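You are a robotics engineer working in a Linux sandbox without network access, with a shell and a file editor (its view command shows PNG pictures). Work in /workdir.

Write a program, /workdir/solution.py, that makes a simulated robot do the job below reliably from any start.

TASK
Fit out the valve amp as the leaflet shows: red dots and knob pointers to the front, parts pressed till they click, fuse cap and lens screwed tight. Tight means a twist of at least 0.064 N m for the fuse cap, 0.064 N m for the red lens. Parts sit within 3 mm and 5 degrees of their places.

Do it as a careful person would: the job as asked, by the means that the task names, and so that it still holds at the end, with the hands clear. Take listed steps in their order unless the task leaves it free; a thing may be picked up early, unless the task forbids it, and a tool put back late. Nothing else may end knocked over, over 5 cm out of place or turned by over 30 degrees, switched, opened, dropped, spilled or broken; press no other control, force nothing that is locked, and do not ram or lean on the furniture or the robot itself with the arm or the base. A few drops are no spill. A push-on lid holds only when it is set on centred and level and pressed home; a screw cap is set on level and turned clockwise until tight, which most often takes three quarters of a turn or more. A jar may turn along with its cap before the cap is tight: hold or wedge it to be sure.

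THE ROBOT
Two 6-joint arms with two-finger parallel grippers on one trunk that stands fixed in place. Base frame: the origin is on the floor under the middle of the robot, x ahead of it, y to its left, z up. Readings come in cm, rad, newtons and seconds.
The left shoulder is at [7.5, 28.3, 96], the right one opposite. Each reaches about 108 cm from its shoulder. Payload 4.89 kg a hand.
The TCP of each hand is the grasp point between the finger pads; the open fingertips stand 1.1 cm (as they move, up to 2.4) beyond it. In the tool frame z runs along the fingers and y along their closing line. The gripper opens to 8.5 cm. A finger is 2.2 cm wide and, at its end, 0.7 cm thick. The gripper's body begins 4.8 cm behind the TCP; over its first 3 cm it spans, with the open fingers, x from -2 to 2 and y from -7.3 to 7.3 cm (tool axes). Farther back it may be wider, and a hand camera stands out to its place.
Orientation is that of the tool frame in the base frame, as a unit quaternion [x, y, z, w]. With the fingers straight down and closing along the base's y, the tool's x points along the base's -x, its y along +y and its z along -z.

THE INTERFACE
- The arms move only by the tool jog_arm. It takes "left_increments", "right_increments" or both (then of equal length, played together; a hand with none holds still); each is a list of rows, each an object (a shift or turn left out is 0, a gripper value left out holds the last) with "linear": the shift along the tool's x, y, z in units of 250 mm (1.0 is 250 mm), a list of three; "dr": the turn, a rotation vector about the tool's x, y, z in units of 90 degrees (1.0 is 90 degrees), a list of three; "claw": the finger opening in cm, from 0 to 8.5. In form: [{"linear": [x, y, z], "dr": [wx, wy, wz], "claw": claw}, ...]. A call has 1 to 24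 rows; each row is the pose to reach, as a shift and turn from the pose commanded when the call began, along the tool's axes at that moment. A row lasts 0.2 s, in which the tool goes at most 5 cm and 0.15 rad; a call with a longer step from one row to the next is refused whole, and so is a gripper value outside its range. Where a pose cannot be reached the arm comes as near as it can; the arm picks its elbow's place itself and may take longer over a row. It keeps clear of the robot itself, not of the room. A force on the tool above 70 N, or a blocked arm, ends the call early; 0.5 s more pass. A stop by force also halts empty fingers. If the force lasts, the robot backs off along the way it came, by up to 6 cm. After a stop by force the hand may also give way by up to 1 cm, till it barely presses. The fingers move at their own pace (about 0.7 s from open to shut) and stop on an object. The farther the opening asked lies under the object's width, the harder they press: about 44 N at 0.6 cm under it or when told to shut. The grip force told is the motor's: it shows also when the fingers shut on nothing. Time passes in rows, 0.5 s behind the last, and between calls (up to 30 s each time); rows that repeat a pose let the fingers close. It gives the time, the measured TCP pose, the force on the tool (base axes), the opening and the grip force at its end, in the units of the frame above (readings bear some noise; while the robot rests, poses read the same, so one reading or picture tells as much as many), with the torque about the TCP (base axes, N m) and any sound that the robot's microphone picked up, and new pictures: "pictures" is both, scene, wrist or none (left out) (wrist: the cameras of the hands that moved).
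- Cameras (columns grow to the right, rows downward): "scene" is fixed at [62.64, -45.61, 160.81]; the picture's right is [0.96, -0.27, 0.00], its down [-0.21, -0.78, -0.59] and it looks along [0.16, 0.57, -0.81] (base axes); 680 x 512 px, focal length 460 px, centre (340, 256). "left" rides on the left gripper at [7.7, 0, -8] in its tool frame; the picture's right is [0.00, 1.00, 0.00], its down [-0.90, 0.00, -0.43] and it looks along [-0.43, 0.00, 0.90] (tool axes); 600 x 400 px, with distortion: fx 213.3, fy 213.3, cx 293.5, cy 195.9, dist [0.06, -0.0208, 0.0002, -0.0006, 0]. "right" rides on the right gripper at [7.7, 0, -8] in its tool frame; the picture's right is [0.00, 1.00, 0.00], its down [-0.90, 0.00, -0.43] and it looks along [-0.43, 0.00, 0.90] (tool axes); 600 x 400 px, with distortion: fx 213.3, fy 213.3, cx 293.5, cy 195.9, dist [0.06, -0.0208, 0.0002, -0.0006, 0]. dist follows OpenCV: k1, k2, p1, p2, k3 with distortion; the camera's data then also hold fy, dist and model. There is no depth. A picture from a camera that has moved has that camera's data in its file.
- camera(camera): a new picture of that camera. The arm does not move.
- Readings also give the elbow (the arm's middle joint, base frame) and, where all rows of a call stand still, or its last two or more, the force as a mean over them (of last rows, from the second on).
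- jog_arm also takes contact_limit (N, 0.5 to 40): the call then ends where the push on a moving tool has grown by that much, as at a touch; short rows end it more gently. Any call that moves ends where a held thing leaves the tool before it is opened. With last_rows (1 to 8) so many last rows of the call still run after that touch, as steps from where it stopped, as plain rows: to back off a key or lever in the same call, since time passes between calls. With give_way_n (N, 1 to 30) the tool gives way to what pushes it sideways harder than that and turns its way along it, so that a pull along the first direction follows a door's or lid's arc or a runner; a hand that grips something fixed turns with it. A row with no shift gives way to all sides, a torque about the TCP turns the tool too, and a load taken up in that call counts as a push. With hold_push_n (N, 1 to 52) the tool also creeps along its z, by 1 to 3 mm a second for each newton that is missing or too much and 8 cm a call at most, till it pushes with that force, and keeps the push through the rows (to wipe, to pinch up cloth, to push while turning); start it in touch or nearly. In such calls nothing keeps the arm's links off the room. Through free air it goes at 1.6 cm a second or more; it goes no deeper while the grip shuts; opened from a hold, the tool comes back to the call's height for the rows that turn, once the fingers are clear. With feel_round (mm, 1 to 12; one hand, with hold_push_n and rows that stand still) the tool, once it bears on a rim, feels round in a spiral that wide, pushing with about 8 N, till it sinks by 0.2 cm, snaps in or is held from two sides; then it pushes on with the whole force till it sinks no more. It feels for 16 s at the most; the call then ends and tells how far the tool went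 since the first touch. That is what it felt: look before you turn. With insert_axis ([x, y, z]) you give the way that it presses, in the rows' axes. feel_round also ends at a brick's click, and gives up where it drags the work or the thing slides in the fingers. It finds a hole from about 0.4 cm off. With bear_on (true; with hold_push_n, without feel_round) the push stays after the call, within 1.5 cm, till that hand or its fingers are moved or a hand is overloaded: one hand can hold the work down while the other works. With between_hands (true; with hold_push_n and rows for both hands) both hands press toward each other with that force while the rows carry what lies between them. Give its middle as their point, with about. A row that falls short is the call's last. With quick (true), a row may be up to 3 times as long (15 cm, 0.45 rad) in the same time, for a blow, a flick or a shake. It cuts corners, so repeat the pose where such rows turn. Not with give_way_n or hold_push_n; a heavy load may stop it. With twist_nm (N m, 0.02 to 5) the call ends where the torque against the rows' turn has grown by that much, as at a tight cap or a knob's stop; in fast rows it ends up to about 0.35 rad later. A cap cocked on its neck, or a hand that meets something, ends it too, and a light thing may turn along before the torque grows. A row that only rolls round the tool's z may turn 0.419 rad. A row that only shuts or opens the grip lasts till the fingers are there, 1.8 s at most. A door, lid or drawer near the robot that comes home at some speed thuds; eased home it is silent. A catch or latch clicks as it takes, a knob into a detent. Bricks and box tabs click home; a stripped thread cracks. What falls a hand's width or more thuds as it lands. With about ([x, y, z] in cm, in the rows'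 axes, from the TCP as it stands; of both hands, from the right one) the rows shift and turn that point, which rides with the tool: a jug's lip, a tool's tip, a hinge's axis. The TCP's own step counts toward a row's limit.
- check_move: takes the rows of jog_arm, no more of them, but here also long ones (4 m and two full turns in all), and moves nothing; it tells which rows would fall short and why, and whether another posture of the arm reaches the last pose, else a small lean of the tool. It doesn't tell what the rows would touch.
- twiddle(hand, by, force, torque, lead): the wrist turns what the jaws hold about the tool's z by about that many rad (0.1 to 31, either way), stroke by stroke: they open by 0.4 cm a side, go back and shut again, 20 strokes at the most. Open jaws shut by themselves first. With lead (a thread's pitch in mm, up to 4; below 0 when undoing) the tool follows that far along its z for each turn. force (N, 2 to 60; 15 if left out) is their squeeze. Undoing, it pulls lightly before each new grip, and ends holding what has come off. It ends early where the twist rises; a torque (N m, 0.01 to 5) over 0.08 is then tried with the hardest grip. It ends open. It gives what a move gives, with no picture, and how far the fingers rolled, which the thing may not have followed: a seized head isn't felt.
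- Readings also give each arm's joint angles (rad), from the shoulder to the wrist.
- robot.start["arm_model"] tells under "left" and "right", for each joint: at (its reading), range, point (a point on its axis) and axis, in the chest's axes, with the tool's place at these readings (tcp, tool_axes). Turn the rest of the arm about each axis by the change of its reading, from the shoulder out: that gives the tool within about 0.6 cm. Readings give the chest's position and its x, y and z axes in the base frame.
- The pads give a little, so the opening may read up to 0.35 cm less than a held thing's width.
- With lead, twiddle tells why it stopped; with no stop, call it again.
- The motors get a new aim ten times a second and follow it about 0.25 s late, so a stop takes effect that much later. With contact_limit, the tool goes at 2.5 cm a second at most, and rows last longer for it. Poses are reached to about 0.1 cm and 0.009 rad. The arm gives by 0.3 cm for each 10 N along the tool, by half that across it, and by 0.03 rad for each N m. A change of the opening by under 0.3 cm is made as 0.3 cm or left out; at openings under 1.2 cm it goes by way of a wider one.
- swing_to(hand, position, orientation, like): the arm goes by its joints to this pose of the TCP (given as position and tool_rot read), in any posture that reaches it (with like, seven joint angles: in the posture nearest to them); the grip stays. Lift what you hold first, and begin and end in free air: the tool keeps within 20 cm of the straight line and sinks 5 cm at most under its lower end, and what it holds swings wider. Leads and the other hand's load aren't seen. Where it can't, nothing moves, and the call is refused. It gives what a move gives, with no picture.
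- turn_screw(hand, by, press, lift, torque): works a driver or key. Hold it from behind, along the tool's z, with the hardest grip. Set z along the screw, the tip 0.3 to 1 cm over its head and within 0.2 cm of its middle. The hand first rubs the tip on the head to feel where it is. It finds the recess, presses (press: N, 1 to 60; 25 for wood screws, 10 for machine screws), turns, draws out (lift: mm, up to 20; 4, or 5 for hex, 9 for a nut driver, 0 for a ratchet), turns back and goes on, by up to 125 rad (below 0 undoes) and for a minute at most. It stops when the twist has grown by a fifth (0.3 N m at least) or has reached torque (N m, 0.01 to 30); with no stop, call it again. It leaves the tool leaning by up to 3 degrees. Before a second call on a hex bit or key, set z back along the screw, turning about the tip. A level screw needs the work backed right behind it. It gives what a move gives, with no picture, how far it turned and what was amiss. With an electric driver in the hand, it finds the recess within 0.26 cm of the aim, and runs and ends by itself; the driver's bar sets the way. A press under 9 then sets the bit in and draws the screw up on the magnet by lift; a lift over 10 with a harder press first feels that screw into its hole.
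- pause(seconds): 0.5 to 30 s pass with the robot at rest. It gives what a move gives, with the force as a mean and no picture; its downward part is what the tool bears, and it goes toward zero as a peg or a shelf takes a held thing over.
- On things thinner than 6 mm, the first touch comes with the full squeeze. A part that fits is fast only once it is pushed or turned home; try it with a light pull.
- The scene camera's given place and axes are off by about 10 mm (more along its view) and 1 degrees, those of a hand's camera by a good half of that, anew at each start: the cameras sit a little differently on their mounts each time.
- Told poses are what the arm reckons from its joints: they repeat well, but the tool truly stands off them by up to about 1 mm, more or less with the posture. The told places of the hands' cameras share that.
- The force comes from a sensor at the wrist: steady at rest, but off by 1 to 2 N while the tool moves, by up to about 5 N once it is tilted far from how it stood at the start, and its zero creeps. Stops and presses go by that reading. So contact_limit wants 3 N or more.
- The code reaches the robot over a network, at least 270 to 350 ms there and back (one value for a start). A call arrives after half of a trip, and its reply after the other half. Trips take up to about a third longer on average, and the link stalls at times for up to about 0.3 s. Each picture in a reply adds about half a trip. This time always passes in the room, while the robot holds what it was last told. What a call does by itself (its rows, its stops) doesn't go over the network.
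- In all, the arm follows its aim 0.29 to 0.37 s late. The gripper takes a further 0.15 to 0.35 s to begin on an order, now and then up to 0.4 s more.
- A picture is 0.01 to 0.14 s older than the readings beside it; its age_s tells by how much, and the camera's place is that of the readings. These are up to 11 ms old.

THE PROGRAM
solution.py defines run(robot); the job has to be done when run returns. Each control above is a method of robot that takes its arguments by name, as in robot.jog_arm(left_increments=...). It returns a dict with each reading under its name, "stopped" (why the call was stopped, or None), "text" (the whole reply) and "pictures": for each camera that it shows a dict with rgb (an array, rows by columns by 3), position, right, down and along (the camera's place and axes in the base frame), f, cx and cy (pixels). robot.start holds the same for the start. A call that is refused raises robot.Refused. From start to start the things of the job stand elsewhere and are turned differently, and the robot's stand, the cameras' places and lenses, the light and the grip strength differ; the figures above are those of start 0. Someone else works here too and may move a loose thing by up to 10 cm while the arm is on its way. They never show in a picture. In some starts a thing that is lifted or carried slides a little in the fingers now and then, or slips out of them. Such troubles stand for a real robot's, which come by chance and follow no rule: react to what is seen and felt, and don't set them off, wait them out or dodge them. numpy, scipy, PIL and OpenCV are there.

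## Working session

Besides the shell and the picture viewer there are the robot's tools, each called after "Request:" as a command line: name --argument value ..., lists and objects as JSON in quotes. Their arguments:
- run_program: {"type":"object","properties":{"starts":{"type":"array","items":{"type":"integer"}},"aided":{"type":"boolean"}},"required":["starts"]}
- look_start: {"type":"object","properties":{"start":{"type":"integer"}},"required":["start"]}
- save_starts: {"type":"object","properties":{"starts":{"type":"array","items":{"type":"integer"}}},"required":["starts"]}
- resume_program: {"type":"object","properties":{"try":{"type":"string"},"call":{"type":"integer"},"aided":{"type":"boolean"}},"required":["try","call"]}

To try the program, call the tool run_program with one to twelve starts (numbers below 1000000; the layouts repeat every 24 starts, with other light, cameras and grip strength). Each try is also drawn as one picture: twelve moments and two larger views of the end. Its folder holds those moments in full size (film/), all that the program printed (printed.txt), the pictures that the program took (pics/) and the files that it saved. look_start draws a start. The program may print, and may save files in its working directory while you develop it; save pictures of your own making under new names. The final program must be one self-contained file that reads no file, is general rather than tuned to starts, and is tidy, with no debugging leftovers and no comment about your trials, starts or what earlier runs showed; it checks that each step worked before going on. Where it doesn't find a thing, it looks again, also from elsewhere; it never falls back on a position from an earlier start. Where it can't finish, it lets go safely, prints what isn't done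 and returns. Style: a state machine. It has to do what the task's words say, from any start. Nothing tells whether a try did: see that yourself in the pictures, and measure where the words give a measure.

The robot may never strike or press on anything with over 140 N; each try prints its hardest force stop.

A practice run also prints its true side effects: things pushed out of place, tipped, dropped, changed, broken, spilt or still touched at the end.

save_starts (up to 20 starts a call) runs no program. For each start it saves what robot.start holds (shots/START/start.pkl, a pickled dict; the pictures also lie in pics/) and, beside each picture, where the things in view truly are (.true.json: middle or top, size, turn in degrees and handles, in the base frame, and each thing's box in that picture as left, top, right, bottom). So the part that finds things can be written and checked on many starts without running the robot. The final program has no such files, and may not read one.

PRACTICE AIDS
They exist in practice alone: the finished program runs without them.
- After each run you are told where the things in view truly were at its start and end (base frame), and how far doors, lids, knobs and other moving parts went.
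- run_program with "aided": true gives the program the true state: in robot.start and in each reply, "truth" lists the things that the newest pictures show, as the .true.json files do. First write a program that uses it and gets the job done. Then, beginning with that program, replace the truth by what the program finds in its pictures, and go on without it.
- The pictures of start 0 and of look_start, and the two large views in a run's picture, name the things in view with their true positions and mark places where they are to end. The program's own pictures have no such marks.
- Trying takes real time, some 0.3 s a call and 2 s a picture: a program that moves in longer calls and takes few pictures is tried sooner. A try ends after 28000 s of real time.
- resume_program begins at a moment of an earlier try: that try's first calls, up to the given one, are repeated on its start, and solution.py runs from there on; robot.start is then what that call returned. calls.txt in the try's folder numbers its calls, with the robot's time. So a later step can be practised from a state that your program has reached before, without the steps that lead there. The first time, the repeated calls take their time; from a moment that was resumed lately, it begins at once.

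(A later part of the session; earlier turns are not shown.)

```bash
cd /workdir && cat src/c_vision.py
```

```text
# ---------------------------------------------------------------- pictures

@dataclass
class Camera:
    """A camera's error of place (a shift and a rotation vector in its axes) and how it sees the tray."""
    error: np.ndarray = field(default_factory=lambda: np.zeros(6))
    grey: np.ndarray = field(default_factory=lambda: np.full(3, 120.0))

    def corrected(self, told):
        return told @ shift(*self.error[:3]) @ spin(self.error[3:])


@lru_cache(None)
def pixel_rays(lens, width, height):
    """Unit rays, in the camera's axes, through every second pixel."""
    f, cx, cy, *distortion = lens
    pixels = np.stack(np.meshgrid(np.arange(0, width, 2.0), np.arange(0, height, 2.0)), -1)
    return lens_rays(lens, pixels.reshape(-1, 2)).astype(np.float32)


def lens_rays(lens, pixels):
    f, cx, cy, *distortion = lens
    matrix = np.array([[f, 0, cx], [0, f, cy], [0, 0, 1]])
    flat = cv2.undistortPoints(np.reshape(pixels, (-1, 1, 2)), matrix, np.array(distortion))[:, 0]
    return unit(np.c_[flat, np.ones(len(flat))])


class View:
    """One picture with the place it was taken from; `screens` are the robot's solids in it."""

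    def __init__(self, picture, camera, screens, tool=None):
        self.rgb, self.camera, self.screens, self.tool = picture["rgb"], camera, screens, tool
        self.told = aimed(picture["position"], picture["along"], picture["right"])
        self.lens = (picture["f"], picture["cx"], picture["cy"], *picture.get("dist", np.zeros(5)))
        self.size, self.maps = np.array(self.rgb.shape[1::-1]), {}
        self.relocate()

    def relocate(self):
        self.pose = self.camera.corrected(self.told)
        self.eye = origin(self.pose)

    def project(self, points):
        """Pixels of points; those behind the camera or far out of the picture get -99."""
        f, cx, cy, k1, k2, p1, p2, _ = (float(value) for value in self.lens)
        local = (points - self.eye.astype(points.dtype)) @ self.pose[:3, :3].astype(points.dtype)
        depth = np.maximum(local[..., 2], 1e-3)
        x, y = local[..., 0] / depth, local[..., 1] / depth
        r2 = x * x + y * y
        scale = 1 + k1 * r2 + k2 * r2 * r2 + 2 * p1 * y + 2 * p2 * x
        pixels = np.stack([cx + f * (x * scale + p2 * r2), cy + f * (y * scale + p1 * r2)], -1)
        pixels[r2 > 3] = -99
        return pixels

    def on_level(self, pixels, height):
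        rays = lens_rays(self.lens, pixels) @ self.pose[:3, :3].T
        return self.eye + rays * ((height - self.eye[2]) / np.minimum(rays[:, 2:], -1e-3))

    def depth_of(self, solids):
        """The distance to the nearest of these solids and the robot's, for every second pixel."""
        rays = pixel_rays(self.lens, *self.size) @ self.pose[:3, :3].T.astype(np.float32)
        depth = np.full(len(rays), 999, np.float32)
        for solid in [*solids, *self.screens]:
            way = origin(solid.pose) - self.eye
            cone = np.sqrt(max(dot(way, way) - dot(solid.half, solid.half), 0))
            hit = np.flatnonzero(rays @ way.astype(np.float32) > (cone or -np.inf))
            depth[hit] = np.minimum(depth[hit], solid.depth(self.eye, rays[hit]))
        return depth.reshape(-1, (self.size[0] + 1) // 2)

    @cached_property
    def dots(self):
        """Pixels of small, bright red spots on a light ground."""
        red, green, blue = cv2.split(cv2.GaussianBlur(self.rgb.astype(np.float32), (0, 0), 0.6))
        ground = cv2.morphologyEx(green, cv2.MORPH_CLOSE, cv2.getStructuringElement(cv2.MORPH_ELLIPSE, (17, 17)))
        redness = np.clip((red - green) / (ground + 10) - 0.1, 0, None)
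        light = (green > 0.75 * ground) & (red < 1.25 * green) & (ground > 70)
        spots = (redness > 0.08) & (green < 0.85 * ground) & (red > 0.65 * ground)
        count, labels, stats, _ = cv2.connectedComponentsWithStats(spots.astype(np.uint8))
        found = []
        for i in range(1, count):
            x, y, width, height, area = stats[i]
            if area < 3 or max(width, height) > 18 or min(x, y, *(self.size - [x + width, y + height])) < 4:
                continue
            window = np.s_[y - 3:y + height + 3, x - 3:x + width + 3]
            away = cv2.distanceTransform((labels[window] != i).astype(np.uint8), cv2.DIST_L2, 3)
            if light[window][(away > 1.5) & (away < 3)].mean() > 0.6:
                moments = cv2.moments(redness[window] * (away < 1.5))
                found.append((x - 3 + moments["m10"] / moments["m00"], y - 3 + moments["m01"] / moments["m00"]))
        return np.reshape(found, (-1, 2))

    @cached_property
    def edges(self):
        """Edge strength from 0 to 1, as a vector at twice the angle of the gradient."""
        image = np.log(cv2.GaussianBlur(self.rgb.astype(np.float32), (0, 0), 0.8) + 20)
        grey = image.mean(2, keepdims=True)
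        image = grey + 1.5 * (image - grey)
        x, y = cv2.Sobel(image, -1, 1, 0, scale=1 / 8), cv2.Sobel(image, -1, 0, 1, scale=1 / 8)
        doubled = np.dstack([(x * x - y * y).mean(2), 2 * (x * y).mean(2)])
        strength = np.sqrt(length(doubled)) + 1e-6
        peak = cv2.GaussianBlur(cv2.dilate(strength, np.ones((3, 3))), (0, 0), 0.7)
        noise = 0.008 + 1.5 * np.median(strength)
        return doubled * ((strength / peak) ** 2 / (strength ** 2 + noise ** 2))[..., None]

    @cached_property
    def busy(self):
        """How strong the strongest edge near each pixel is."""
        return cv2.dilate(cv2.GaussianBlur(length(self.edges), (0, 0), 1), np.ones((25, 25))) * 1.5

    @cached_property
    def tones(self):
        """Lightness, redness and yellowness, as logarithms relative to the tray's grey."""
        red, green, blue = cv2.split(np.log((cv2.GaussianBlur(self.rgb.astype(np.float32), (0, 0), 0.8) + 6)
                                            / (self.camera.grey + 6)))
        return np.dstack([(red + green + blue) / 3, red - green, green - blue]).astype(np.float32)

    @cached_property
    def texture(self):
        """Fine detail, with its contrast evened out."""
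        tones = self.tones * np.float32([1, 1.5, 1.5])
        detail = cv2.GaussianBlur(tones, (0, 0), 0.5) - cv2.GaussianBlur(tones, (0, 0), 2)
        contrast = np.sqrt(cv2.GaussianBlur(dot(detail, detail), (0, 0), 2) + 0.05 ** 2)
        return np.dstack([detail / contrast[..., None], 2 * self.edges])

    @cached_property
    def commonness(self):
        """The density of each pixel's tone among those of the picture."""
        steps = np.float32([0.15, 0.03, 0.03])
        cells = tuple(np.clip(self.tones / steps + 32, 0, 63).astype(int).transpose(2, 0, 1))
        counted = np.ravel_multi_index(cells, (64,) * 3)[::2, ::2][self.depth_of([]) > 100]
        counts = np.bincount(counted, minlength=64 ** 3).reshape((64,) * 3)
        return gaussian_filter(counts / counts.sum() / steps.prod(), 0.8)[cells].astype(np.float32)

    def likeness(self, paint):
        """How much more each pixel looks like the paint than like the picture at large, from -1 to 1."""
        offs = [((self.tones - np.float32(mean)) / np.float32(spread), np.prod(spread)) for mean, spread in PAINTS[paint]]
        density = np.mean([np.exp(-dot(off, off) / 2) / np.float32(15.75 * room) for off, room in offs], 0)
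        return np.tanh(0.4 * np.log((density + 0.05) / (self.commonness + 0.5)))

    def map(self, paint, blur):
        if (paint, blur) not in self.maps:
            if blur:
                gain = np.hypot(1, blur / 1.1) if paint == "edge" else 1
                image = gain * cv2.GaussianBlur(self.map(paint, 0), (0, 0), blur)
            else:
                image = self.edges if paint == "edge" else self.likeness(paint)
            self.maps[paint, blur] = image.astype(np.float32)
        return self.maps[paint, blur]


def sample(image, pixels, mode=cv2.INTER_LINEAR):
    """The image's values at pixels (..., 2); 0 outside."""
    flat = pixels.reshape(-1, 2).astype(np.float32)
    padded = np.pad(flat, ((0, -len(flat) % 1024 or 1024), (0, 0))).reshape(-1, 1024, 2)
    values = cv2.remap(image, padded, None, mode)
    return values.reshape((-1,) + image.shape[2:])[:len(flat)].reshape(pixels.shape[:-1] + image.shape[2:])


# ---------------------------------------------------------------- finding the amp

def guess_amp(views, not_at=()):
    """The amp's rough pose from its red and cream top and the pink foam beside it."""
    points = vectors(*np.meshgrid(np.arange(-13.0, 14), np.arange(-24.0, 41), indexing="ij"), 0)
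    template = np.full(points.shape, (125, 120, 115), np.float32)
    for solid, colour in ((PLATE, (205, 195, 160)), (FRONT_STRIP, (115, 35, 40)), (TRANSFORMER, (45, 45, 45)),
                          (BIG_FOAM, (190, 105, 120)), (SMALL_FOAM, (170, 105, 115))):
        template[solid.distance(points + origin(solid.pose) * UP) <= 0] = colour
    floor = vectors(*np.meshgrid(np.arange(-60.0, 201), np.arange(-130.0, 131), indexing="ij"), PLATE_HEIGHT)

    def traits(rgb):
        red, green, blue = cv2.split(np.log(cv2.GaussianBlur(rgb, (0, 0), 0.8) + 15))
        return np.dstack([0.7 * green, 2 * (red - green), 2 * (blue - green)])

    maps = []
    for view in views:
        pixels = view.project(floor)
        seen = sample(view.depth_of([]), pixels / 2, cv2.INTER_NEAREST) > 100
        flat = traits(sample(cv2.GaussianBlur(view.rgb, (0, 0), 1).astype(np.float32), pixels))
        flat[~seen] = flat[seen].mean(0)
        maps.append(flat + RANDOM.normal(0, 0.05, flat.shape).astype(np.float32))
    guesses = []
    for yaw in range(-90, 91, 3):
        rotation = cv2.getRotationMatrix2D((130, 130), -yaw, 1)
        scores = [cv2.matchTemplate(cv2.warpAffine(m, rotation, (261, 261), borderMode=cv2.BORDER_REPLICATE),
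                                    traits(template), cv2.TM_CCOEFF_NORMED) for m in maps]
        total = (np.clip(scores, 0, 1) ** 4).sum(0)
        row, column = np.unravel_index(total.argmax(), total.shape)
        amp = shift(70, 0, PLATE_HEIGHT) @ turn("z", yaw) @ shift(row - 117, column - 106)
        if all(length(origin(amp) - origin(wrong)) > 6 for wrong in not_at):
            guesses.append((total.max(), amp))
    return max(guesses, key=lambda guess: guess[0], default=(0, None))[1]


def match_dots(view, amp, solids, reach):
    """The plate's dots that the view shows, and their pixels, if the amp is within `reach` of `amp`."""
    dots = place(amp, RED_DOTS)
    rims = dots[:, None] + 0.3 * vectors([1, -1, 0, 0], [0, 0, 1, -1], 0)
    depth = sample(view.depth_of(solids), view.project(rims) / 2, cv2.INTER_NEAREST)
    dots = np.flatnonzero((depth > length(rims - view.eye) - 0.6).all(1) | (reach > 2))
    best = (0, RED_DOTS[:0], view.dots[:0])
    if len(view.dots) and len(dots):
        seen = place(inverse(amp), view.on_level(view.dots, amp[2, 3]))
        for yaw, scale in product(np.linspace(-2.5, 2.5, 11) * reach, 1 + np.linspace(-0.04, 0.04, 7) * reach):
            model = scale * place(turn("z", yaw), RED_DOTS[dots])
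            offsets = seen[None] - model[:, None]
            for offset in offsets[length(offsets) < reach]:
                misses = length(offsets - offset)
                hit = misses.min(1) < 0.45
                merit = hit.sum() - 0.1 * length(offset) - misses.min(1)[hit].mean()
                if merit > best[0]:
                    best = merit, RED_DOTS[dots][hit], view.dots[misses.argmin(1)[hit]]
    return best[1:]


def adjust(amp, sightings, cameras=()):
    """Fit the amp's pose, and these cameras' errors, to (view, dots, pixels) sightings."""
    def apply(values):
        for i, camera in enumerate(cameras):
            camera.error = values[4 + 6 * i:10 + 6 * i]
        return amp @ shift(*values[:3]) @ turn("z", values[3])

    def misfit(values):
        moved = apply(values)
        for view, _, _ in sightings:
            view.relocate()
        pixels = [(view.project(place(moved, dots)) - seen).ravel() / 0.3 for view, dots, seen in sightings]
        priors = [values[:2] / 3, [values[2] / (0.1 if cameras else 0.005), values[3] / (5 if cameras else 0.4)]]
        priors += [camera.error / ([0.4, 0.4, 1.0] + [0.012] * 3) for camera in cameras]
        return np.concatenate(pixels + priors)

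    values = np.concatenate([np.zeros(4)] + [camera.error for camera in cameras])
    for loss in ("linear", "soft_l1", "cauchy"):
        values = least_squares(misfit, values, loss=loss, f_scale=2, x_scale="jac").x
    misfit(values)
    return apply(values)


def tray_grey(views, amp, solids):
    """The tray's colour in these views of one camera."""
    floor = place(amp, vectors(*grid(np.arange(-11, 12), np.arange(-32, 39)), TRAY + 0.05))
    colours = np.concatenate([sample(view.rgb, view.project(floor))[Evidence(view, solids).shows(floor)]
                              for view in views])
    return np.median(colours, 0) if len(colours) > 50 else Camera().grey


# ---------------------------------------------------------------- fitting shapes to pictures

class Evidence:
    """A view's edges and colours, for judging where a part may be among the known solids."""

    def __init__(self, view, solids):
        self.view, self.depth = view, view.depth_of(solids)

    def shows(self, points, pixels=None):
        pixels = self.view.project(points) if pixels is None else pixels
        return sample(self.depth, pixels / 2, cv2.INTER_NEAREST) > length(points - self.view.eye) - 0.3

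    def weigh(self, kind, poses, blur, stride):
        """For each pose: the edge evidence and its weight, the colour evidence and its weight."""
        view = self.view
        points, stretch, facing, paints = kind.samples(poses, view.eye, stride)
        pixels = view.project(points)
        seen = facing & self.shows(points, pixels)
        sums = np.zeros((4, len(poses)), np.float32)
        for paint in set(paints):
            these = paints == paint
            found = sample(view.map(paint, blur), pixels[:, these])
            if paint == "edge":
                x, y = np.moveaxis(view.project(points[:, these] + 0.1 * stretch[:, these]) - pixels[:, these], -1, 0)
                square = x * x + y * y + 1e-9
                found = np.clip((found[..., 0] * (y * y - x * x) - found[..., 1] * 2 * x * y) / square, -0.5, 1)
                weight, row = np.minimum(10 * np.sqrt(square), 30) * seen[:, these], 0
            else:
                way = view.eye.astype(np.float32) - points[:, these]
                area = np.maximum(dot(way, stretch[:, these]), 0) * view.lens[0] / dot(way, way)
                weight, row = area * seen[:, these], 2
            sums[row:row + 2] += (found * weight).sum(1), weight.sum(1)
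        return sums


def judge(kind, poses, evidence, blur=0, stride=1):
    """How well the pictures bear out each pose, from about 0 for nothing there to 1."""
    sums = np.zeros((4, len(poses)))
    middles = place(poses, [kind.height / 2 * UP])[:, 0]
    for one in evidence:
        pixels = one.view.project(middles)
        margin = one.view.lens[0] * kind.height / 2 / length(middles - one.view.eye)[:, None]
        inside = np.flatnonzero(((pixels > -margin) & (pixels < one.view.size + margin) & (pixels != -99)).all(1))
        for first in range(0, len(inside), 4000):
            these = inside[first:first + 4000]
            sums[:, these] += stride * one.weigh(kind, poses[these], blur, stride)
    outline = 2 * kind.height + 4 * kind.radius
    return 0.7 * sums[0] / (sums[1] + 4 * outline) + 0.3 * sums[2] / (sums[3] + 4 * kind.height * kind.radius)


def climb(merit, starts, spread, rounds=5, tries=40):
    """Improve each row of `starts` by a shrinking random search; gives the rows and their merits."""
    best = centre = np.array(starts, float)
    rows = np.arange(len(best))
    for _ in range(rounds):
        trials = centre[:, None] + RANDOM.normal(size=(len(best), tries, best.shape[1])) * spread
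        trials[:, 0], trials[:, 1] = best, centre
        merits = merit(trials.reshape(-1, best.shape[1])).reshape(-1, tries)
        order = np.argsort(-merits)
        best, centre = trials[rows, order[:, 0]], trials[rows[:, None], order[:, :max(tries // 8, 2)]].mean(1)
        spread = 0.62 * np.asarray(spread)
    return best, merits.max(1)


def find_mark(kind, pose, evidence):
    """The angle from the pose's x axis to the part's dot or pointer, and how clearly that shows."""
    degrees = np.arange(-180, 180)
    total, weights = np.zeros(len(degrees)), np.full(len(degrees), 0.15 * len(kind.mark))
    for (radius, height), one in product(kind.mark, evidence):
        view, ring = one.view, place(pose, radius * outward(degrees) + height * UP)
        normals = axis_of(pose, "z") if height == kind.height else outward(degrees) @ pose[:3, :3].T
        red, green, _ = (sample(view.rgb.astype(np.float32), view.project(ring)) / view.camera.grey).T
        signal = -0.5 * np.log(green + 0.05) if kind is KNOB else red - 1.6 * green
        signal = gaussian_filter(signal, np.degrees(0.05 / radius), mode="wrap")
        beside = int(np.degrees((0.25 if kind is KNOB else 0.55) / radius))
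        way = view.eye - ring
        weight = np.clip(dot(unit(way), normals) - 0.15, 0, 0.5) * 2 * one.shows(ring) * 15 / length(way)
        total += weight * (signal - np.maximum(np.roll(signal, beside), np.roll(signal, -beside)))
        weights += weight
    profile = total / weights
    peak = np.clip(profile - 0.4 * profile.max(), 0, None) * (np.abs(wrap(degrees - degrees[profile.argmax()])) < 30)
    return heading(peak @ outward(degrees)), profile.max()


def surface_points(view, solid, reach):
    """What the view shows of the solid, and of the robot within `reach` of it: pixels and their points."""
    depth = cv2.erode(view.depth_of([solid]), np.ones((3, 3)))
    pixels = np.argwhere(cv2.resize(depth, None, fx=2, fy=2, interpolation=cv2.INTER_NEAREST) < 40)[:, ::-1].astype(float)
    points = view.eye + lens_rays(view.lens, pixels) @ view.pose[:3, :3].T * sample(depth, pixels / 2, cv2.INTER_NEAREST)[:, None]
    near = solid.distance(points) < reach
    return pixels[near], points[near]


def centre_line(view, part):
    """The shift from the tool's middle to where the picture has the line between the held part's two sides."""
    pixels, points = surface_points(view, part.solid, 1.5)
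    side = axis_of(view.tool, "y")
    across = dot(points - origin(view.tool), side)
    upright = np.maximum(view.edges[..., 0], 0)
    from_mark = place(inverse(part.pose), points)[:, 2] - part.kind.mark[2][1]
    strength = sample(upright, pixels) * (np.abs(across) > 0.65 * part.kind.radius) * np.exp(-(from_mark / 1.5) ** 2)
    offsets = np.arange(-0.2, 0.2, 0.01)
    mirrored = points + 2 * (offsets[:, None] - across)[..., None] * side
    profile = sample(upright, view.project(mirrored)) @ strength
    peak = np.clip(profile - (0.7 * profile.max() + 0.3 * profile.min()), 0, None) ** 2
    return side * (peak @ offsets) / peak.sum()


def find_slip(kind, held, before, now):
    """The pose in the tool's frame of a part that was gripped at `held`, from the hand's views then and now.

    It is looked for lower down and farther out of the fingers; None means that it has stayed in place."""
    pixels, points = surface_points(before, kind.solid.moved(before.tool @ held), 0.2)
    own = np.flatnonzero(np.min([solid.distance(points) for solid in before.screens], 0) > 0.15)[::2]
    pattern, points = sample(before.texture, pixels[own]), place(inverse(before.tool), points[own])
    evidence, trust = Evidence(now, []), 0.2 if kind in (SHIELD, FUSE) else 0.8

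    def slips(rows):
        return shift(*rows[:, :3].T) @ shift(z=1.2) @ turn("y", rows[:, 3]) @ shift(z=-1.2)

    def merit(rows):
        moved = place(now.tool @ slips(rows), points)
        found = sample(now.texture, now.project(moved)) * evidence.shows(moved)[..., None]
        alike = (pattern * found).sum((1, 2)) / np.sqrt((pattern ** 2).sum() * (found ** 2).sum((1, 2)) + 1e-6)
        doubt = np.log1p((rows[:, 3] / 4) ** 2 + (rows[:, 1] / 0.1) ** 2)
        return trust * alike + judge(kind, now.tool @ slips(rows) @ held, [evidence]) - 0.02 * doubt

    ways = [0] + [np.arctan2(-view.tool[2, 0], -view.tool[2, 2]) for view in (before, now)]
    far, way, tilt = grid(np.arange(0.4, 2.5, 0.1), np.linspace(min(ways), max(ways), 9), range(-12, 13, 6))
    rows = np.unique(vectors(far * np.sin(way), 0, far * np.cos(way), tilt).round(1), axis=0)
    rows, merits = climb(merit, np.r_[np.zeros((1, 4)), rows[np.argsort(-merit(rows))[:5]]], [0.05, 0.03, 0.06, 1], 4)
    best = rows[merits.argmax()] * [1, 0, 1, 1]
    if length(best[:3]) > 0.3 and merits.max() > merits[0] + 0.07:
        return slips(best[None])[0] @ held


def bore_shows(kind, pose, evidence):
    """Above 0 if the pictures show the bore where this pose has it, below 0 if they show none there."""
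    height, radius = kind.bore
    rings = place(pose, np.concatenate([r * outward(np.arange(0, 360, 45)) for r in (radius / 2, (radius + kind.radius) / 2)])
                  + height * UP)
    total, weights = 0.0, 0.1
    for one in evidence:
        way = one.view.eye - rings.mean(0)
        weight = max(dot(unit(way), axis_of(pose, "z")) * (1 if height else -1) - 0.3, 0) * 20 / length(way)
        weight *= one.shows(rings).all()
        inner, outer = np.median(sample(one.view.tones, one.view.project(rings))[:, 0].reshape(2, -1), 1)
        total, weights = total + weight * (outer - inner - 0.2), weights + weight
    return total / weights
```

```bash
cd /workdir && cat src/d_bench.py src/e_motion.py
```

```text
# ---------------------------------------------------------------- what is known of the bench

UPRIGHT, LYING, INVERTED, IN_HOLE = range(4)
CELL, CORNER, CELLS = 0.25, np.array([-26.0, -56.0]), (232, 464)
FAINT, PLAIN = 0.17, 0.34


@dataclass(eq=False)
class Part:
    """A part with its pose. `spot` tells how it rests (see `resting`), `merit` how well it was
    seen there, and `marked` whether the pose's x axis is known to point at its dot or pointer."""
    kind: Kind
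    pose: np.ndarray
    spot: np.ndarray = None
    merit: float = 0.0
    marked: bool = False

    @property
    def stance(self):
        return self.spot[3]

    @property
    def middle(self):
        return place(self.pose, [self.kind.height / 2 * UP])[0]

    @property
    def solid(self):
        return self.kind.solid.moved(self.pose)

    @property
    def balls(self):
        return place_balls(self.pose, self.kind.balls)

    def overlaps(self, other):
        depth = -min(clearance(self.balls, [other.solid]), clearance(other.balls, [self.solid]))
        return depth > min(0.5, self.kind.radius)


@lru_cache(None)
def rest_map(radius, rolling):
    """How high a disc (or, if `rolling`, the lowest point of a ball) rests at each cell of the amp's frame."""
    if radius:
        cells = int(radius / CELL)
        away = CELL * np.hypot(*np.ogrid[-cells:cells + 1, -cells:cells + 1])
        bulge = (np.sqrt(np.maximum(radius ** 2 - away ** 2, 0)) - radius) * rolling
        return grey_dilation(rest_map(0, False), footprint=away <= radius, structure=bulge)
    points = vectors(*(CORNER[:, None, None] + CELL * np.indices(CELLS)), 0)
    heights = np.full(CELLS, TABLE, np.float32)
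    for solid in AMP_SOLIDS + TRAY_SOLIDS:
        under = solid.distance(points + origin(solid.pose) * UP) <= 0
        heights[under] = np.maximum(heights[under], origin(solid.pose)[2] + solid.half[2])
    return heights


def level_at(points, radius=0, rolling=False):
    cells = np.clip((points[..., :2] - CORNER) / CELL, 0, np.array(CELLS) - 1)
    return sample(rest_map(radius, rolling), cells[..., ::-1])


def resting(kind, spots):
    """Poses, in the amp's frame, for spots: rows of x, y, heading, stance, extra height and extra pitch."""
    x, y, yaw, stance, rise, pitch = np.asarray(spots, float).T
    centre, arm = vectors(x, y, 0), 0.3 * kind.height
    points = np.array([centre + offset * outward(yaw) for offset in (-arm, 0, arm)])
    rolled, below = level_at(points, kind.radius, True), level_at(centre)
    tail, middle, head = np.where(rolled > below + 2.5, below, rolled)
    slope = np.clip(np.degrees(np.arctan2(head - tail, 2 * arm)), -15, 15) * (middle < (head + tail) / 2 + 0.3)
    foot = level_at(centre + kind.radius * outward(yaw + 90)) if kind is CAGE else level_at(centre, 0.4)
    if kind.holes:
        foot[stance == IN_HOLE] = kind.holes[0][2]
    z = np.where(stance == LYING, np.maximum(middle, (head + tail) / 2) + kind.radius, foot + kind.height / 2)
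    tip = np.select([stance == LYING, stance == INVERTED], [90 - slope, 180]) + pitch
    return shift(x, y, z + rise) @ turn("z", yaw) @ turn("y", tip) @ shift(z=-kind.height / 2)


def flipped(spot):
    """The same spot with the part's ends swapped."""
    x, y, yaw, stance, rise, pitch = spot
    if stance == LYING:
        return np.array([x, y, yaw + 180, stance, rise, -pitch])
    return np.array([x, y, yaw, {UPRIGHT: INVERTED, INVERTED: UPRIGHT, IN_HOLE: IN_HOLE}[stance], rise, pitch])


def hole_spots(kind):
    return np.reshape([(x, y, 180, IN_HOLE, 0, 0) for x, y, _ in kind.holes], (-1, 6))


class Bench:
    """The amp, the leaflet and the parts, as far as they are known. Fitted parts are in the amp's frame."""

    def __init__(self):
        self.amp, self.leaflet, self.surveyed = None, None, False
        self.loose, self.fitted = [], []

    def solids(self, but=None):
        solids = [solid.moved(self.amp) for solid in AMP_SOLIDS + TRAY_SOLIDS + [part.solid for part in self.fitted]]
        return solids + [part.solid for part in self.loose if part is not but] + [self.leaflet] * bool(self.leaflet)

    def obstacles(self, but=None):
        guards = [WALL] + [LEAFLET_ZONE] * (not self.leaflet) + [CLUTTER_ZONE] * (not self.surveyed)
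        return self.solids(but) + [solid.moved(self.amp) for solid in guards]

    def evidence(self, views, but=None):
        solids = self.solids(but)
        return [Evidence(view, solids) for view in views]

    def missing(self, kind):
        return len(kind.seats) - sum(part.kind is kind for part in self.loose + self.fitted)

    def parts_at(self, kind, spots, merits=None):
        merits = np.zeros(len(spots)) if merits is None else merits
        return [Part(kind, *values) for values in zip(self.amp @ resting(kind, spots), spots, merits)]

    def seat(self, kind, place_on_amp):
        """The part as it is to sit, with its mark to the front."""
        return Part(kind, self.amp @ shift(*place_on_amp) @ turn("z", 90 if kind is CAGE else 180))

    def rise(self, part, but=None):
        """How far the part has to go straight up to be clear of what is around it."""
        rises = np.arange(12, 1.9, -0.25)
        room = clearance(place_balls(shift(z=rises) @ part.pose, part.kind.balls), self.solids(but))
        return rises[np.minimum.accumulate(room) > 0.9].min(initial=rises[0])

    def stands(self, kind, stance, but=None):
        """Free places on the tray or the amp where a part can be set down, the roomiest first."""
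        others = [part.solid for part in self.loose if part is not but]
        if stance == UPRIGHT and kind.holes:
            holes = self.parts_at(kind, hole_spots(kind))
            return [part for part in holes if clearance(part.balls, others) > 0.4]
        headings = (0, 90) if stance == LYING or kind is CAGE else (180,)
        spots = vectors(*grid(np.arange(-11, 11.1, 0.5), np.arange(-38, 39), headings), stance, 0, 0)
        balls = place_balls(resting(kind, spots), kind.balls)
        flat = level_at(balls, 0.5 if kind is CAGE else 0.9).max(1) - level_at(balls).min(1) < 0.05
        spots, balls = spots[flat], balls[flat]
        balls[..., :3] = place(self.amp, balls[..., :3])
        room = np.minimum(clearance(balls, others, 4), clearance(balls + [0, 0, 4, 0], self.solids(but), 4))
        chosen = []
        for i in np.argsort(0.02 * spots[:, 0] - room):
            alike = spots[chosen][spots[chosen, 2] == spots[i, 2]]
            if room[i] > 1.2 and not (length(alike[:, :2] - spots[i, :2]) < 7).any():
                chosen.append(i)
        spots = spots[chosen[:12]]
        return self.parts_at(kind, np.r_[spots, spots + [0, 0, 180, 0, 0, 0]] if stance == LYING else spots)

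    def find_leaflet(self, views):
        def poses(rows):
            return self.amp @ shift(rows[:, 0], rows[:, 1], TABLE) @ turn("z", 90 + rows[:, 2]) @ turn("x", rows[:, 3])

        evidence = self.evidence(views)
        rows = vectors(*grid(np.arange(13, 32), np.arange(-12, 16), np.arange(-24, 25, 3)), 30)
        rows = rows[np.argsort(-judge(LEAFLET, poses(rows), evidence, 4))[:10]]
        rows, merits = climb(lambda rows: judge(LEAFLET, poses(rows), evidence, 2), rows, [0.5, 0.5, 1.5, 2])
        if merits.max() > PLAIN:
            self.leaflet = box((-21.3, 21.3), (-2, 0.3), (0, 30)).moved(poses(rows)[merits.argmax()])

    def likely_spots(self, kind, evidence, near):
        """A grid of ways that the part may stand or lie, where the pictures show its colour and some edge."""
        step = float(np.clip(0.45 * kind.radius, 0.25, 1))
        x, y = grid(np.arange(-22, 27, step), np.arange(-52, 59, step))
        floor = place(self.amp, vectors(x, y, TABLE + 3))
        wanted = self.leaflet.distance(floor) > 1 if self.leaflet else np.ones(len(x), bool)
        if near is not None:
            wanted &= length((floor - near)[:, :2]) < 14
        x, y = x[wanted], y[wanted]
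        paints = set(kind.look.table[1]) - {"edge"}
        ways = [(UPRIGHT, range(0, 180, 10))] if kind is CAGE else [
            (UPRIGHT, [0]), (INVERTED, [0]), (LYING, range(0, 360, 15 if kind.height > 3 else 30))]
        spots = [hole_spots(kind)]
        for stance, headings in ways:
            middles = place(self.amp @ resting(kind, vectors(x, y, 0, stance, 0, 0)), [kind.height / 2 * UP])[:, 0]
            votes = np.zeros((3, len(x)))
            for one in evidence:
                pixels = one.view.project(middles)
                colour = np.max([sample(one.view.map(paint, 1.5), pixels) for paint in paints], 0)
                votes += np.array([np.ones(len(x)), colour, sample(one.view.busy, pixels)]) * (
                    one.shows(middles, pixels) / length(middles - one.view.eye) ** 2)
            likely = np.flatnonzero((votes[1] > -0.25 * votes[0]) & (votes[2] > 0.3 * votes[0]))
            index, yaw = grid(likely, headings)
            spots.append(vectors(x[index.astype(int)], y[index.astype(int)], yaw, stance, 0, 0))
        return np.concatenate(spots)

    def refine(self, kind, spots, evidence):
        """Let the spots move to where the pictures fit best; gives parts, best first."""
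        lying = spots[:, 3] == LYING
        swings = (lying | (kind is CAGE)) * 18 / max(kind.height, 2)
        free = vectors(0.25, 0.25, swings, 0, 0.08 * lying + 0.03, 0.7 * swings * lying)[:, None]
        free *= np.clip(kind.radius, 0.6, 1.3) * np.where(spots[:, 3] == IN_HOLE, 0.4, 1)[:, None, None]

        def merit(rows, blur):
            doubt = 0.03 * (rows[:, 4] / 0.3) ** 2 + 0.02 * (rows[:, 5] / 8) ** 2
            return judge(kind, self.amp @ resting(kind, rows), evidence, blur) - np.minimum(doubt, 0.03 + 0.15 * doubt)

        spots = climb(lambda rows: merit(rows, 1.5), spots, 1.2 * free, 3, 24)[0]
        spots, merits = climb(lambda rows: merit(rows, 0), spots, 0.4 * free, 4, 32)
        return sorted(self.parts_at(kind, spots, merits), key=lambda part: -part.merit)

    def search(self, kind, views, near=None):
        """Places where a part of this kind may be, best first: in its holes, then anywhere or near a point."""
        evidence = self.evidence(views)
        if kind.holes:
            yield from (part for part in self.refine(kind, hole_spots(kind), evidence) if part.merit > FAINT)
        spots = self.likely_spots(kind, evidence, near)
        if not len(spots):
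            return
        for stride, keep in ((5, 3000), (1, 600)):
            spots = spots[np.argsort(-judge(kind, self.amp @ resting(kind, spots), evidence, 2.5, stride))[:keep]]
        chosen = spots[:1]
        for spot in spots:
            alike = chosen[(chosen[:, 3] == spot[3]) & (np.abs(wrap(chosen[:, 2] - spot[2])) < 50)]
            if len(chosen) < 36 and not (length(alike[:, :2] - spot[:2]) < kind.radius).any():
                chosen = np.r_[chosen, [spot]]
        yield from (part for part in self.refine(kind, chosen, evidence) if part.merit > FAINT)

    def polish(self, part, views):
        """The part as these views show it at about its spot, whichever way round that is."""
        kind, evidence = part.kind, self.evidence(views, part)
        along = np.r_[outward(part.spot[2])[:2], 0, 0, 0, 0] * (part.stance == LYING) * min(0.1 * kind.height, 0.7)
        spots = np.array([part.spot + step * along for step in (-2, -1, 0, 0, 1, 2)])
        ways = [self.refine(kind, spots, evidence)[0]]
        if part.stance != IN_HOLE and kind not in (CAGE, FUSE):
            ways += self.refine(kind, np.array([flipped(spot) for spot in spots]), evidence)[:1]
        return max(ways, key=lambda way: way.merit + (0.3 * bore_shows(kind, way.pose, evidence) if kind.bore else 0))

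    def vanished(self, views):
        """The loose parts that these views should show well, but don't."""
        gone = []
        for part in self.loose:
            close = [view for view in views if length(view.eye - part.middle) < 30]
            balls = part.balls[:, :3]
            evidence = [one for one in self.evidence(close, part) if one.shows(balls + 0.3 * UP).mean() > 0.6]
            if len(evidence) > 1 and part.kind is not FUSE and judge(part.kind, part.pose[None], evidence, 1.5)[0] < 0.08:
                gone.append(part)
        return gone


# ---------------------------------------------------------------- moving the arms

class Setback(Exception):
    """A step did not work; the state machine decides how to go on."""


class Rig:
    """The robot with its newest readings, and what each hand holds."""

    def __init__(self, robot, bench):
        self.robot, self.bench, self.readings = robot, bench, dict(robot.start)
        self.cameras = {name: Camera() for name in ("scene", *SIDE)}
        self.held, self.parked, self.clicked = dict.fromkeys(SIDE), set(), False

    def tool(self, hand):
        return pose_of(Rotation.from_quat(self.readings[hand + "_tool_rot"]).as_matrix(),
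                       self.readings[hand + "_position"])

    def gap(self, hand):
        return round(float(np.clip(self.readings[hand + "_finger_gap"], 0, WIDE_OPEN)), 1)

    def force(self, hand):
        return np.array(self.readings[hand + "_wrist_force"])

    def call(self, control, **arguments):
        try:
            reply = getattr(self.robot, control)(**arguments)
        except self.robot.Refused as refusal:
            raise Setback(f"{control} was refused: {refusal}")
        self.readings.update(reply)
        self.clicked |= "snap" in str(reply.get("heard"))
        return reply

    def view(self, name, picture=None):
        picture = picture or self.call("camera", camera=name)["pictures"][name]
        screens = [solid.moved(self.tool(hand)) for hand in SIDE for solid in gripper_solids(self.gap(hand))]
        return View(picture, self.cameras[name], screens, self.tool(name) if name in SIDE else None)

    def jog(self, hand, poses, claw=None, **options):
        """Go through these tool poses, a row each, till a call is stopped."""
        for first in range(0, len(poses), 24):
            steps = inverse(self.tool(hand)) @ poses[first:first + 24]
            turns = Rotation.from_matrix(steps[:, :3, :3]).as_rotvec()
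            rows = [{"linear": (origin(step) / 25).tolist(), "dr": (by / (np.pi / 2)).tolist()}
                    for step, by in zip(steps, turns)]
            if claw is not None:
                rows = [dict(row, claw=float(claw)) for row in rows]
            reply = self.call("jog_arm", **{hand + "_increments": rows}, **options)
            if reply["stopped"]:
                break
        return reply

    def grip(self, hand, claw):
        return self.call("jog_arm", **{hand + "_increments": [{"claw": float(claw)}]})

    def follow(self, hand, path, step, claw=None, **options):
        """Follow a finely drawn path, easing in and out, at `step` cm a row."""
        change = inverse(path[:-1]) @ path[1:]
        turns = Rotation.from_matrix(change[:, :3, :3]).magnitude()
        progress = np.r_[0, np.cumsum(np.maximum(length(origin(change)) / step, turns / 0.125))]
        total = progress[-1]
        rows = int(total + 1.5) + 1
        pace = np.minimum(np.minimum(np.arange(1, rows + 1), np.arange(rows, 0, -1)), 2)
        at = np.interp(np.cumsum(pace) / pace.sum() * total, progress, np.arange(len(path)))
        below = np.minimum(at.astype(int), len(change) - 1)
        poses = path[below] @ part_way(change[below], at - below)
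        return self.jog(hand, poses, claw, **options)

    def slide(self, hand, goal, step=1.0, claw=None, **options):
        """Go straight to the goal."""
        start = self.tool(hand)
        return self.follow(hand, start @ part_way(inverse(start) @ goal, np.linspace(0, 1, 9)), step, claw, **options)

    def settle(self, hand, goal):
        for _ in range(2):
            miss = inverse(self.tool(hand)) @ goal
            if length(origin(miss)) < 0.04 and Rotation.from_matrix(miss[:3, :3]).magnitude() < 0.004:
                return
            self.slide(hand, goal)

    def balls(self, hand, gap=None):
        """Balls that cover the gripper and what it holds, in the tool's frame."""
        balls, held = gripper_balls(self.gap(hand) if gap is None else gap), self.held[hand]
        return np.concatenate([balls, place_balls(held.pose, held.kind.balls)]) if held else balls

    def body(self, hand):
        """Balls that cover a whole arm where it is now."""
        tool = self.tool(hand)
        return np.concatenate([place_balls(tool, self.balls(hand)), arm_at(hand, posture_for(hand, tool)[0])[1]])

    def route(self, hand, goal, claw=None):
        """The shortest of a family of arches to the goal that keeps clear of everything."""
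        start, end = posture_for(hand, np.array([self.tool(hand), goal]))[0]
        balls = self.balls(hand) if claw is None else np.concatenate([self.balls(hand), gripper_balls(claw)])
        solids, other = self.bench.obstacles(), self.body(OTHER[hand])
        t = np.linspace(0, 1, 41)[:, None]
        blend = t ** 3 * (10 - 15 * t + 6 * t * t)
        best = (-np.inf, None)
        arches = sorted(product((0, 3, 6, 10, 15, 21, 28), (0, 6, 14, 24)), key=lambda arch: arch[0] + 1.5 * arch[1])
        for lift, back in [(None, 0), *arches]:
            postures = start + blend * (end - start)
            if lift is not None:
                top = max(start[2], end[2]) + lift
                postures[:, 2] += (1 - t[:, 0] ** 5 - (1 - t[:, 0]) ** 5) * (top - postures[:, 2])
                postures[:, 1] -= back * np.sin(np.pi * t[:, 0]) ** 2
            limit = max(REACH - 1.5, length(start[1:3]), length(end[1:3]))
            postures[:, 1] = np.clip(postures[:, 1], 22, np.sqrt(limit ** 2 - postures[:, 2] ** 2))
            path, arm = arm_at(hand, postures)
            moving = np.concatenate([place_balls(path, balls), arm], 1)
            room = np.minimum(clearance(moving, solids), gap_between(moving, other) - 1)
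            gone = np.r_[0, np.cumsum(length(np.diff(origin(path), axis=0)))]
            wanted = np.minimum(np.minimum(room[0] + 0.2 * gone, room[-1] + 0.2 * (gone[-1] - gone)) - 0.15, 2.2)
            best = max(best, ((room - wanted).min(), path), key=lambda option: option[0])
            if best[0] >= 0:
                break
        if best[0] < -0.7:
            raise Setback(f"no clear way for the {hand} arm")
        return best[1]

    def travel(self, hand, goal, claw=None):
        """Go to the goal through free air, with the other arm out of the way."""
        self.park(OTHER[hand])
        self.parked.discard(hand)
        self.fly(hand, goal, claw)

    def fly(self, hand, goal, claw=None):
        cramped = claw and clearance(place_balls(self.tool(hand), gripper_balls(claw)), self.bench.obstacles()) < 1
        path = self.route(hand, goal, None if cramped else claw)
        reply = self.follow(hand, path, 2.6 if self.held[hand] else 4.0, None if cramped else claw)
        if reply["stopped"] or length(origin(self.tool(hand)) - origin(goal)) > 1.5:
            raise Setback(f"the {hand} arm did not get through: {reply['stopped']}")
        if cramped:
            self.grip(hand, claw)

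    def park(self, hand):
        """Draw the arm back, out of the other's way."""
        if hand in self.parked:
            return
        middle = heading(origin(self.bench.amp) - shoulder(hand))
        swing, far, high = grid(np.arange(-10, 51, 10), (42, 50), (104, 112))
        tools = (shift(*shoulder(hand)[:2], high) @ turn("z", middle + SIDE[hand] * swing) @ shift(far)
                 @ turn("z", 180) @ POINTING_DOWN)
        posture, slack = posture_for(hand, tools)
        moving = np.concatenate([place_balls(tools, self.balls(hand)), arm_at(hand, posture)[1]], 1)
        room = clearance(moving, self.bench.obstacles(), cap=5)
        self.fly(hand, tools[np.argmax(10 * room + np.minimum(slack, 5) - 0.2 * np.abs(swing - 30) - 0.1 * (far + high))])
        self.parked.add(hand)

    def viewpoints(self, hand, target, toward, distance, roll=None):
        """Tool poses, best first, whose camera sees the target from about `toward` and `distance`."""
        count = 2500
        spread = RANDOM.uniform(0, 1, (count, 1)) ** 2
        ways = unit(unit(toward) + 0.7 * spread * RANDOM.normal(size=(count, 3)))
        far = distance * (1 + 1.2 * spread[:, 0] * RANDOM.uniform(0, 1, count))
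        sight = turn("y", -RANDOM.uniform(12, 28, count)) @ turn("x", RANDOM.uniform(-10, 10, count))
        tools = aimed(target + ways * far[:, None], -ways, RANDOM.normal(size=(count, 3)))
        tools = tools @ inverse(sight) @ shift(*-CAMERA_IN_TOOL)
        posture, slack = posture_for(hand, tools)
        now = posture_for(hand, self.tool(hand))[0]
        cost = (angle(ways, toward) / 12 + 5 * np.log(far / distance) + angle(axis_of(tools, "z"), -UP) / 50
                + 0.5 * np.abs(posture - now)[:, 3:].sum(1))
        if roll is not None:
            cost += angle(axis_of(tools, "x")[:, :2], roll[:2]) / 20
        solids = self.bench.obstacles()
        for solid in self.bench.solids():
            cost += 4 * (solid.depth(target, ways.astype(np.float32)) < far)
        best = np.flatnonzero(slack > 1.5)
        best = best[np.argsort(cost[best])[:400]]
        moving = np.concatenate([place_balls(tools[best], self.balls(hand, WIDE_OPEN)),
                                 arm_at(hand, posture[best])[1]], 1)
        high = (moving[..., 2] - moving[..., 3]).min(1) > PLATE_HEIGHT + TABLE + 7
        return tools[best[high & (clearance(moving, solids) > 1.5) & (gap_between(moving, self.body(OTHER[hand])) > 3)]]

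    def look(self, hand, target, toward, distance, roll=None):
        """A picture of the target, or None if the hand can't get one."""
        self.park(OTHER[hand])
        for tool in self.viewpoints(hand, target, toward, distance, roll)[:3]:
            try:
                self.route(hand, tool, WIDE_OPEN)
            except Setback:
                continue
            self.travel(hand, tool, WIDE_OPEN)
            return self.still_view(hand)

    def still_view(self, hand):
        self.call("jog_arm", **{hand + "_increments": [{}]})
        return self.view(hand)

    def lower(self, hand, depth):
        """Go straight down till something is touched, or by this depth."""
        return self.slide(hand, shift(z=-depth) @ self.tool(hand), 0.5, contact_limit=4.5)

    def feel_round(self, hand):
        """Feel round for the hole under a light push; tells whether the part sank into it."""
        down = -UP @ self.tool(hand)[:3, :3]
        slant = {"insert_axis": down.tolist()} if down[2] < 0.995 else {}
        return self.call("jog_arm", **{hand + "_increments": [{}] * 8}, hold_push_n=8, feel_round=4, **slant)["stopped"]

    def nudge(self, hand, way):
        """Move the arm's aim by this vector, whether or not the tool can follow."""
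        way = way @ self.tool(hand)[:3, :3] / 25
        return self.call("jog_arm", **{hand + "_increments": [{"linear": (way * min(i / 3, 1)).tolist()} for i in range(1, 6)]})

    def press(self, hand, force, travel):
        """Press straight down, harder and harder, till there is a click, or this force or travel; then ease off."""
        start, depth = origin(self.tool(hand)), 0.0
        while not self.clicked and depth < 5 and start[2] - self.tool(hand)[2, 3] < travel:
            missing = force - self.force(hand)[2]
            if missing < 2:
                break
            step = float(np.clip(0.04 * missing, 0.1, 0.35))
            if self.nudge(hand, -step * UP)["stopped"]:
                return
            depth += step
        self.nudge(hand, origin(self.tool(hand)) - (start - depth * UP))

    def twist(self, hand):
        """The torque against a clockwise turn, as a mean of several readings."""
        return -np.mean([self.call("pause", seconds=0.5)[hand + "_moment"][2] for _ in range(3)])

    def is_hemmed_in(self, hand):
        """Whether the held part, lifted a little, meets a wall on either side."""
        across, pushes = axis_of(self.tool(hand), "y"), []
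        for way in (0.2 * UP, 0.35 * across, -0.7 * across, 0.35 * across - 0.2 * UP):
            self.nudge(hand, way)
            pushes.append(dot(self.force(hand), across))
        return min(pushes[0] - pushes[1], pushes[2] - pushes[0]) > 2


def part_way(step, share):
    """A share of a step: its shift along a straight line, its turn about a fixed axis."""
    turns = Rotation.from_matrix(step[..., :3, :3]).as_rotvec()
    return pose_of(spin(turns * share[:, None])[:, :3, :3], origin(step) * share[:, None])
```

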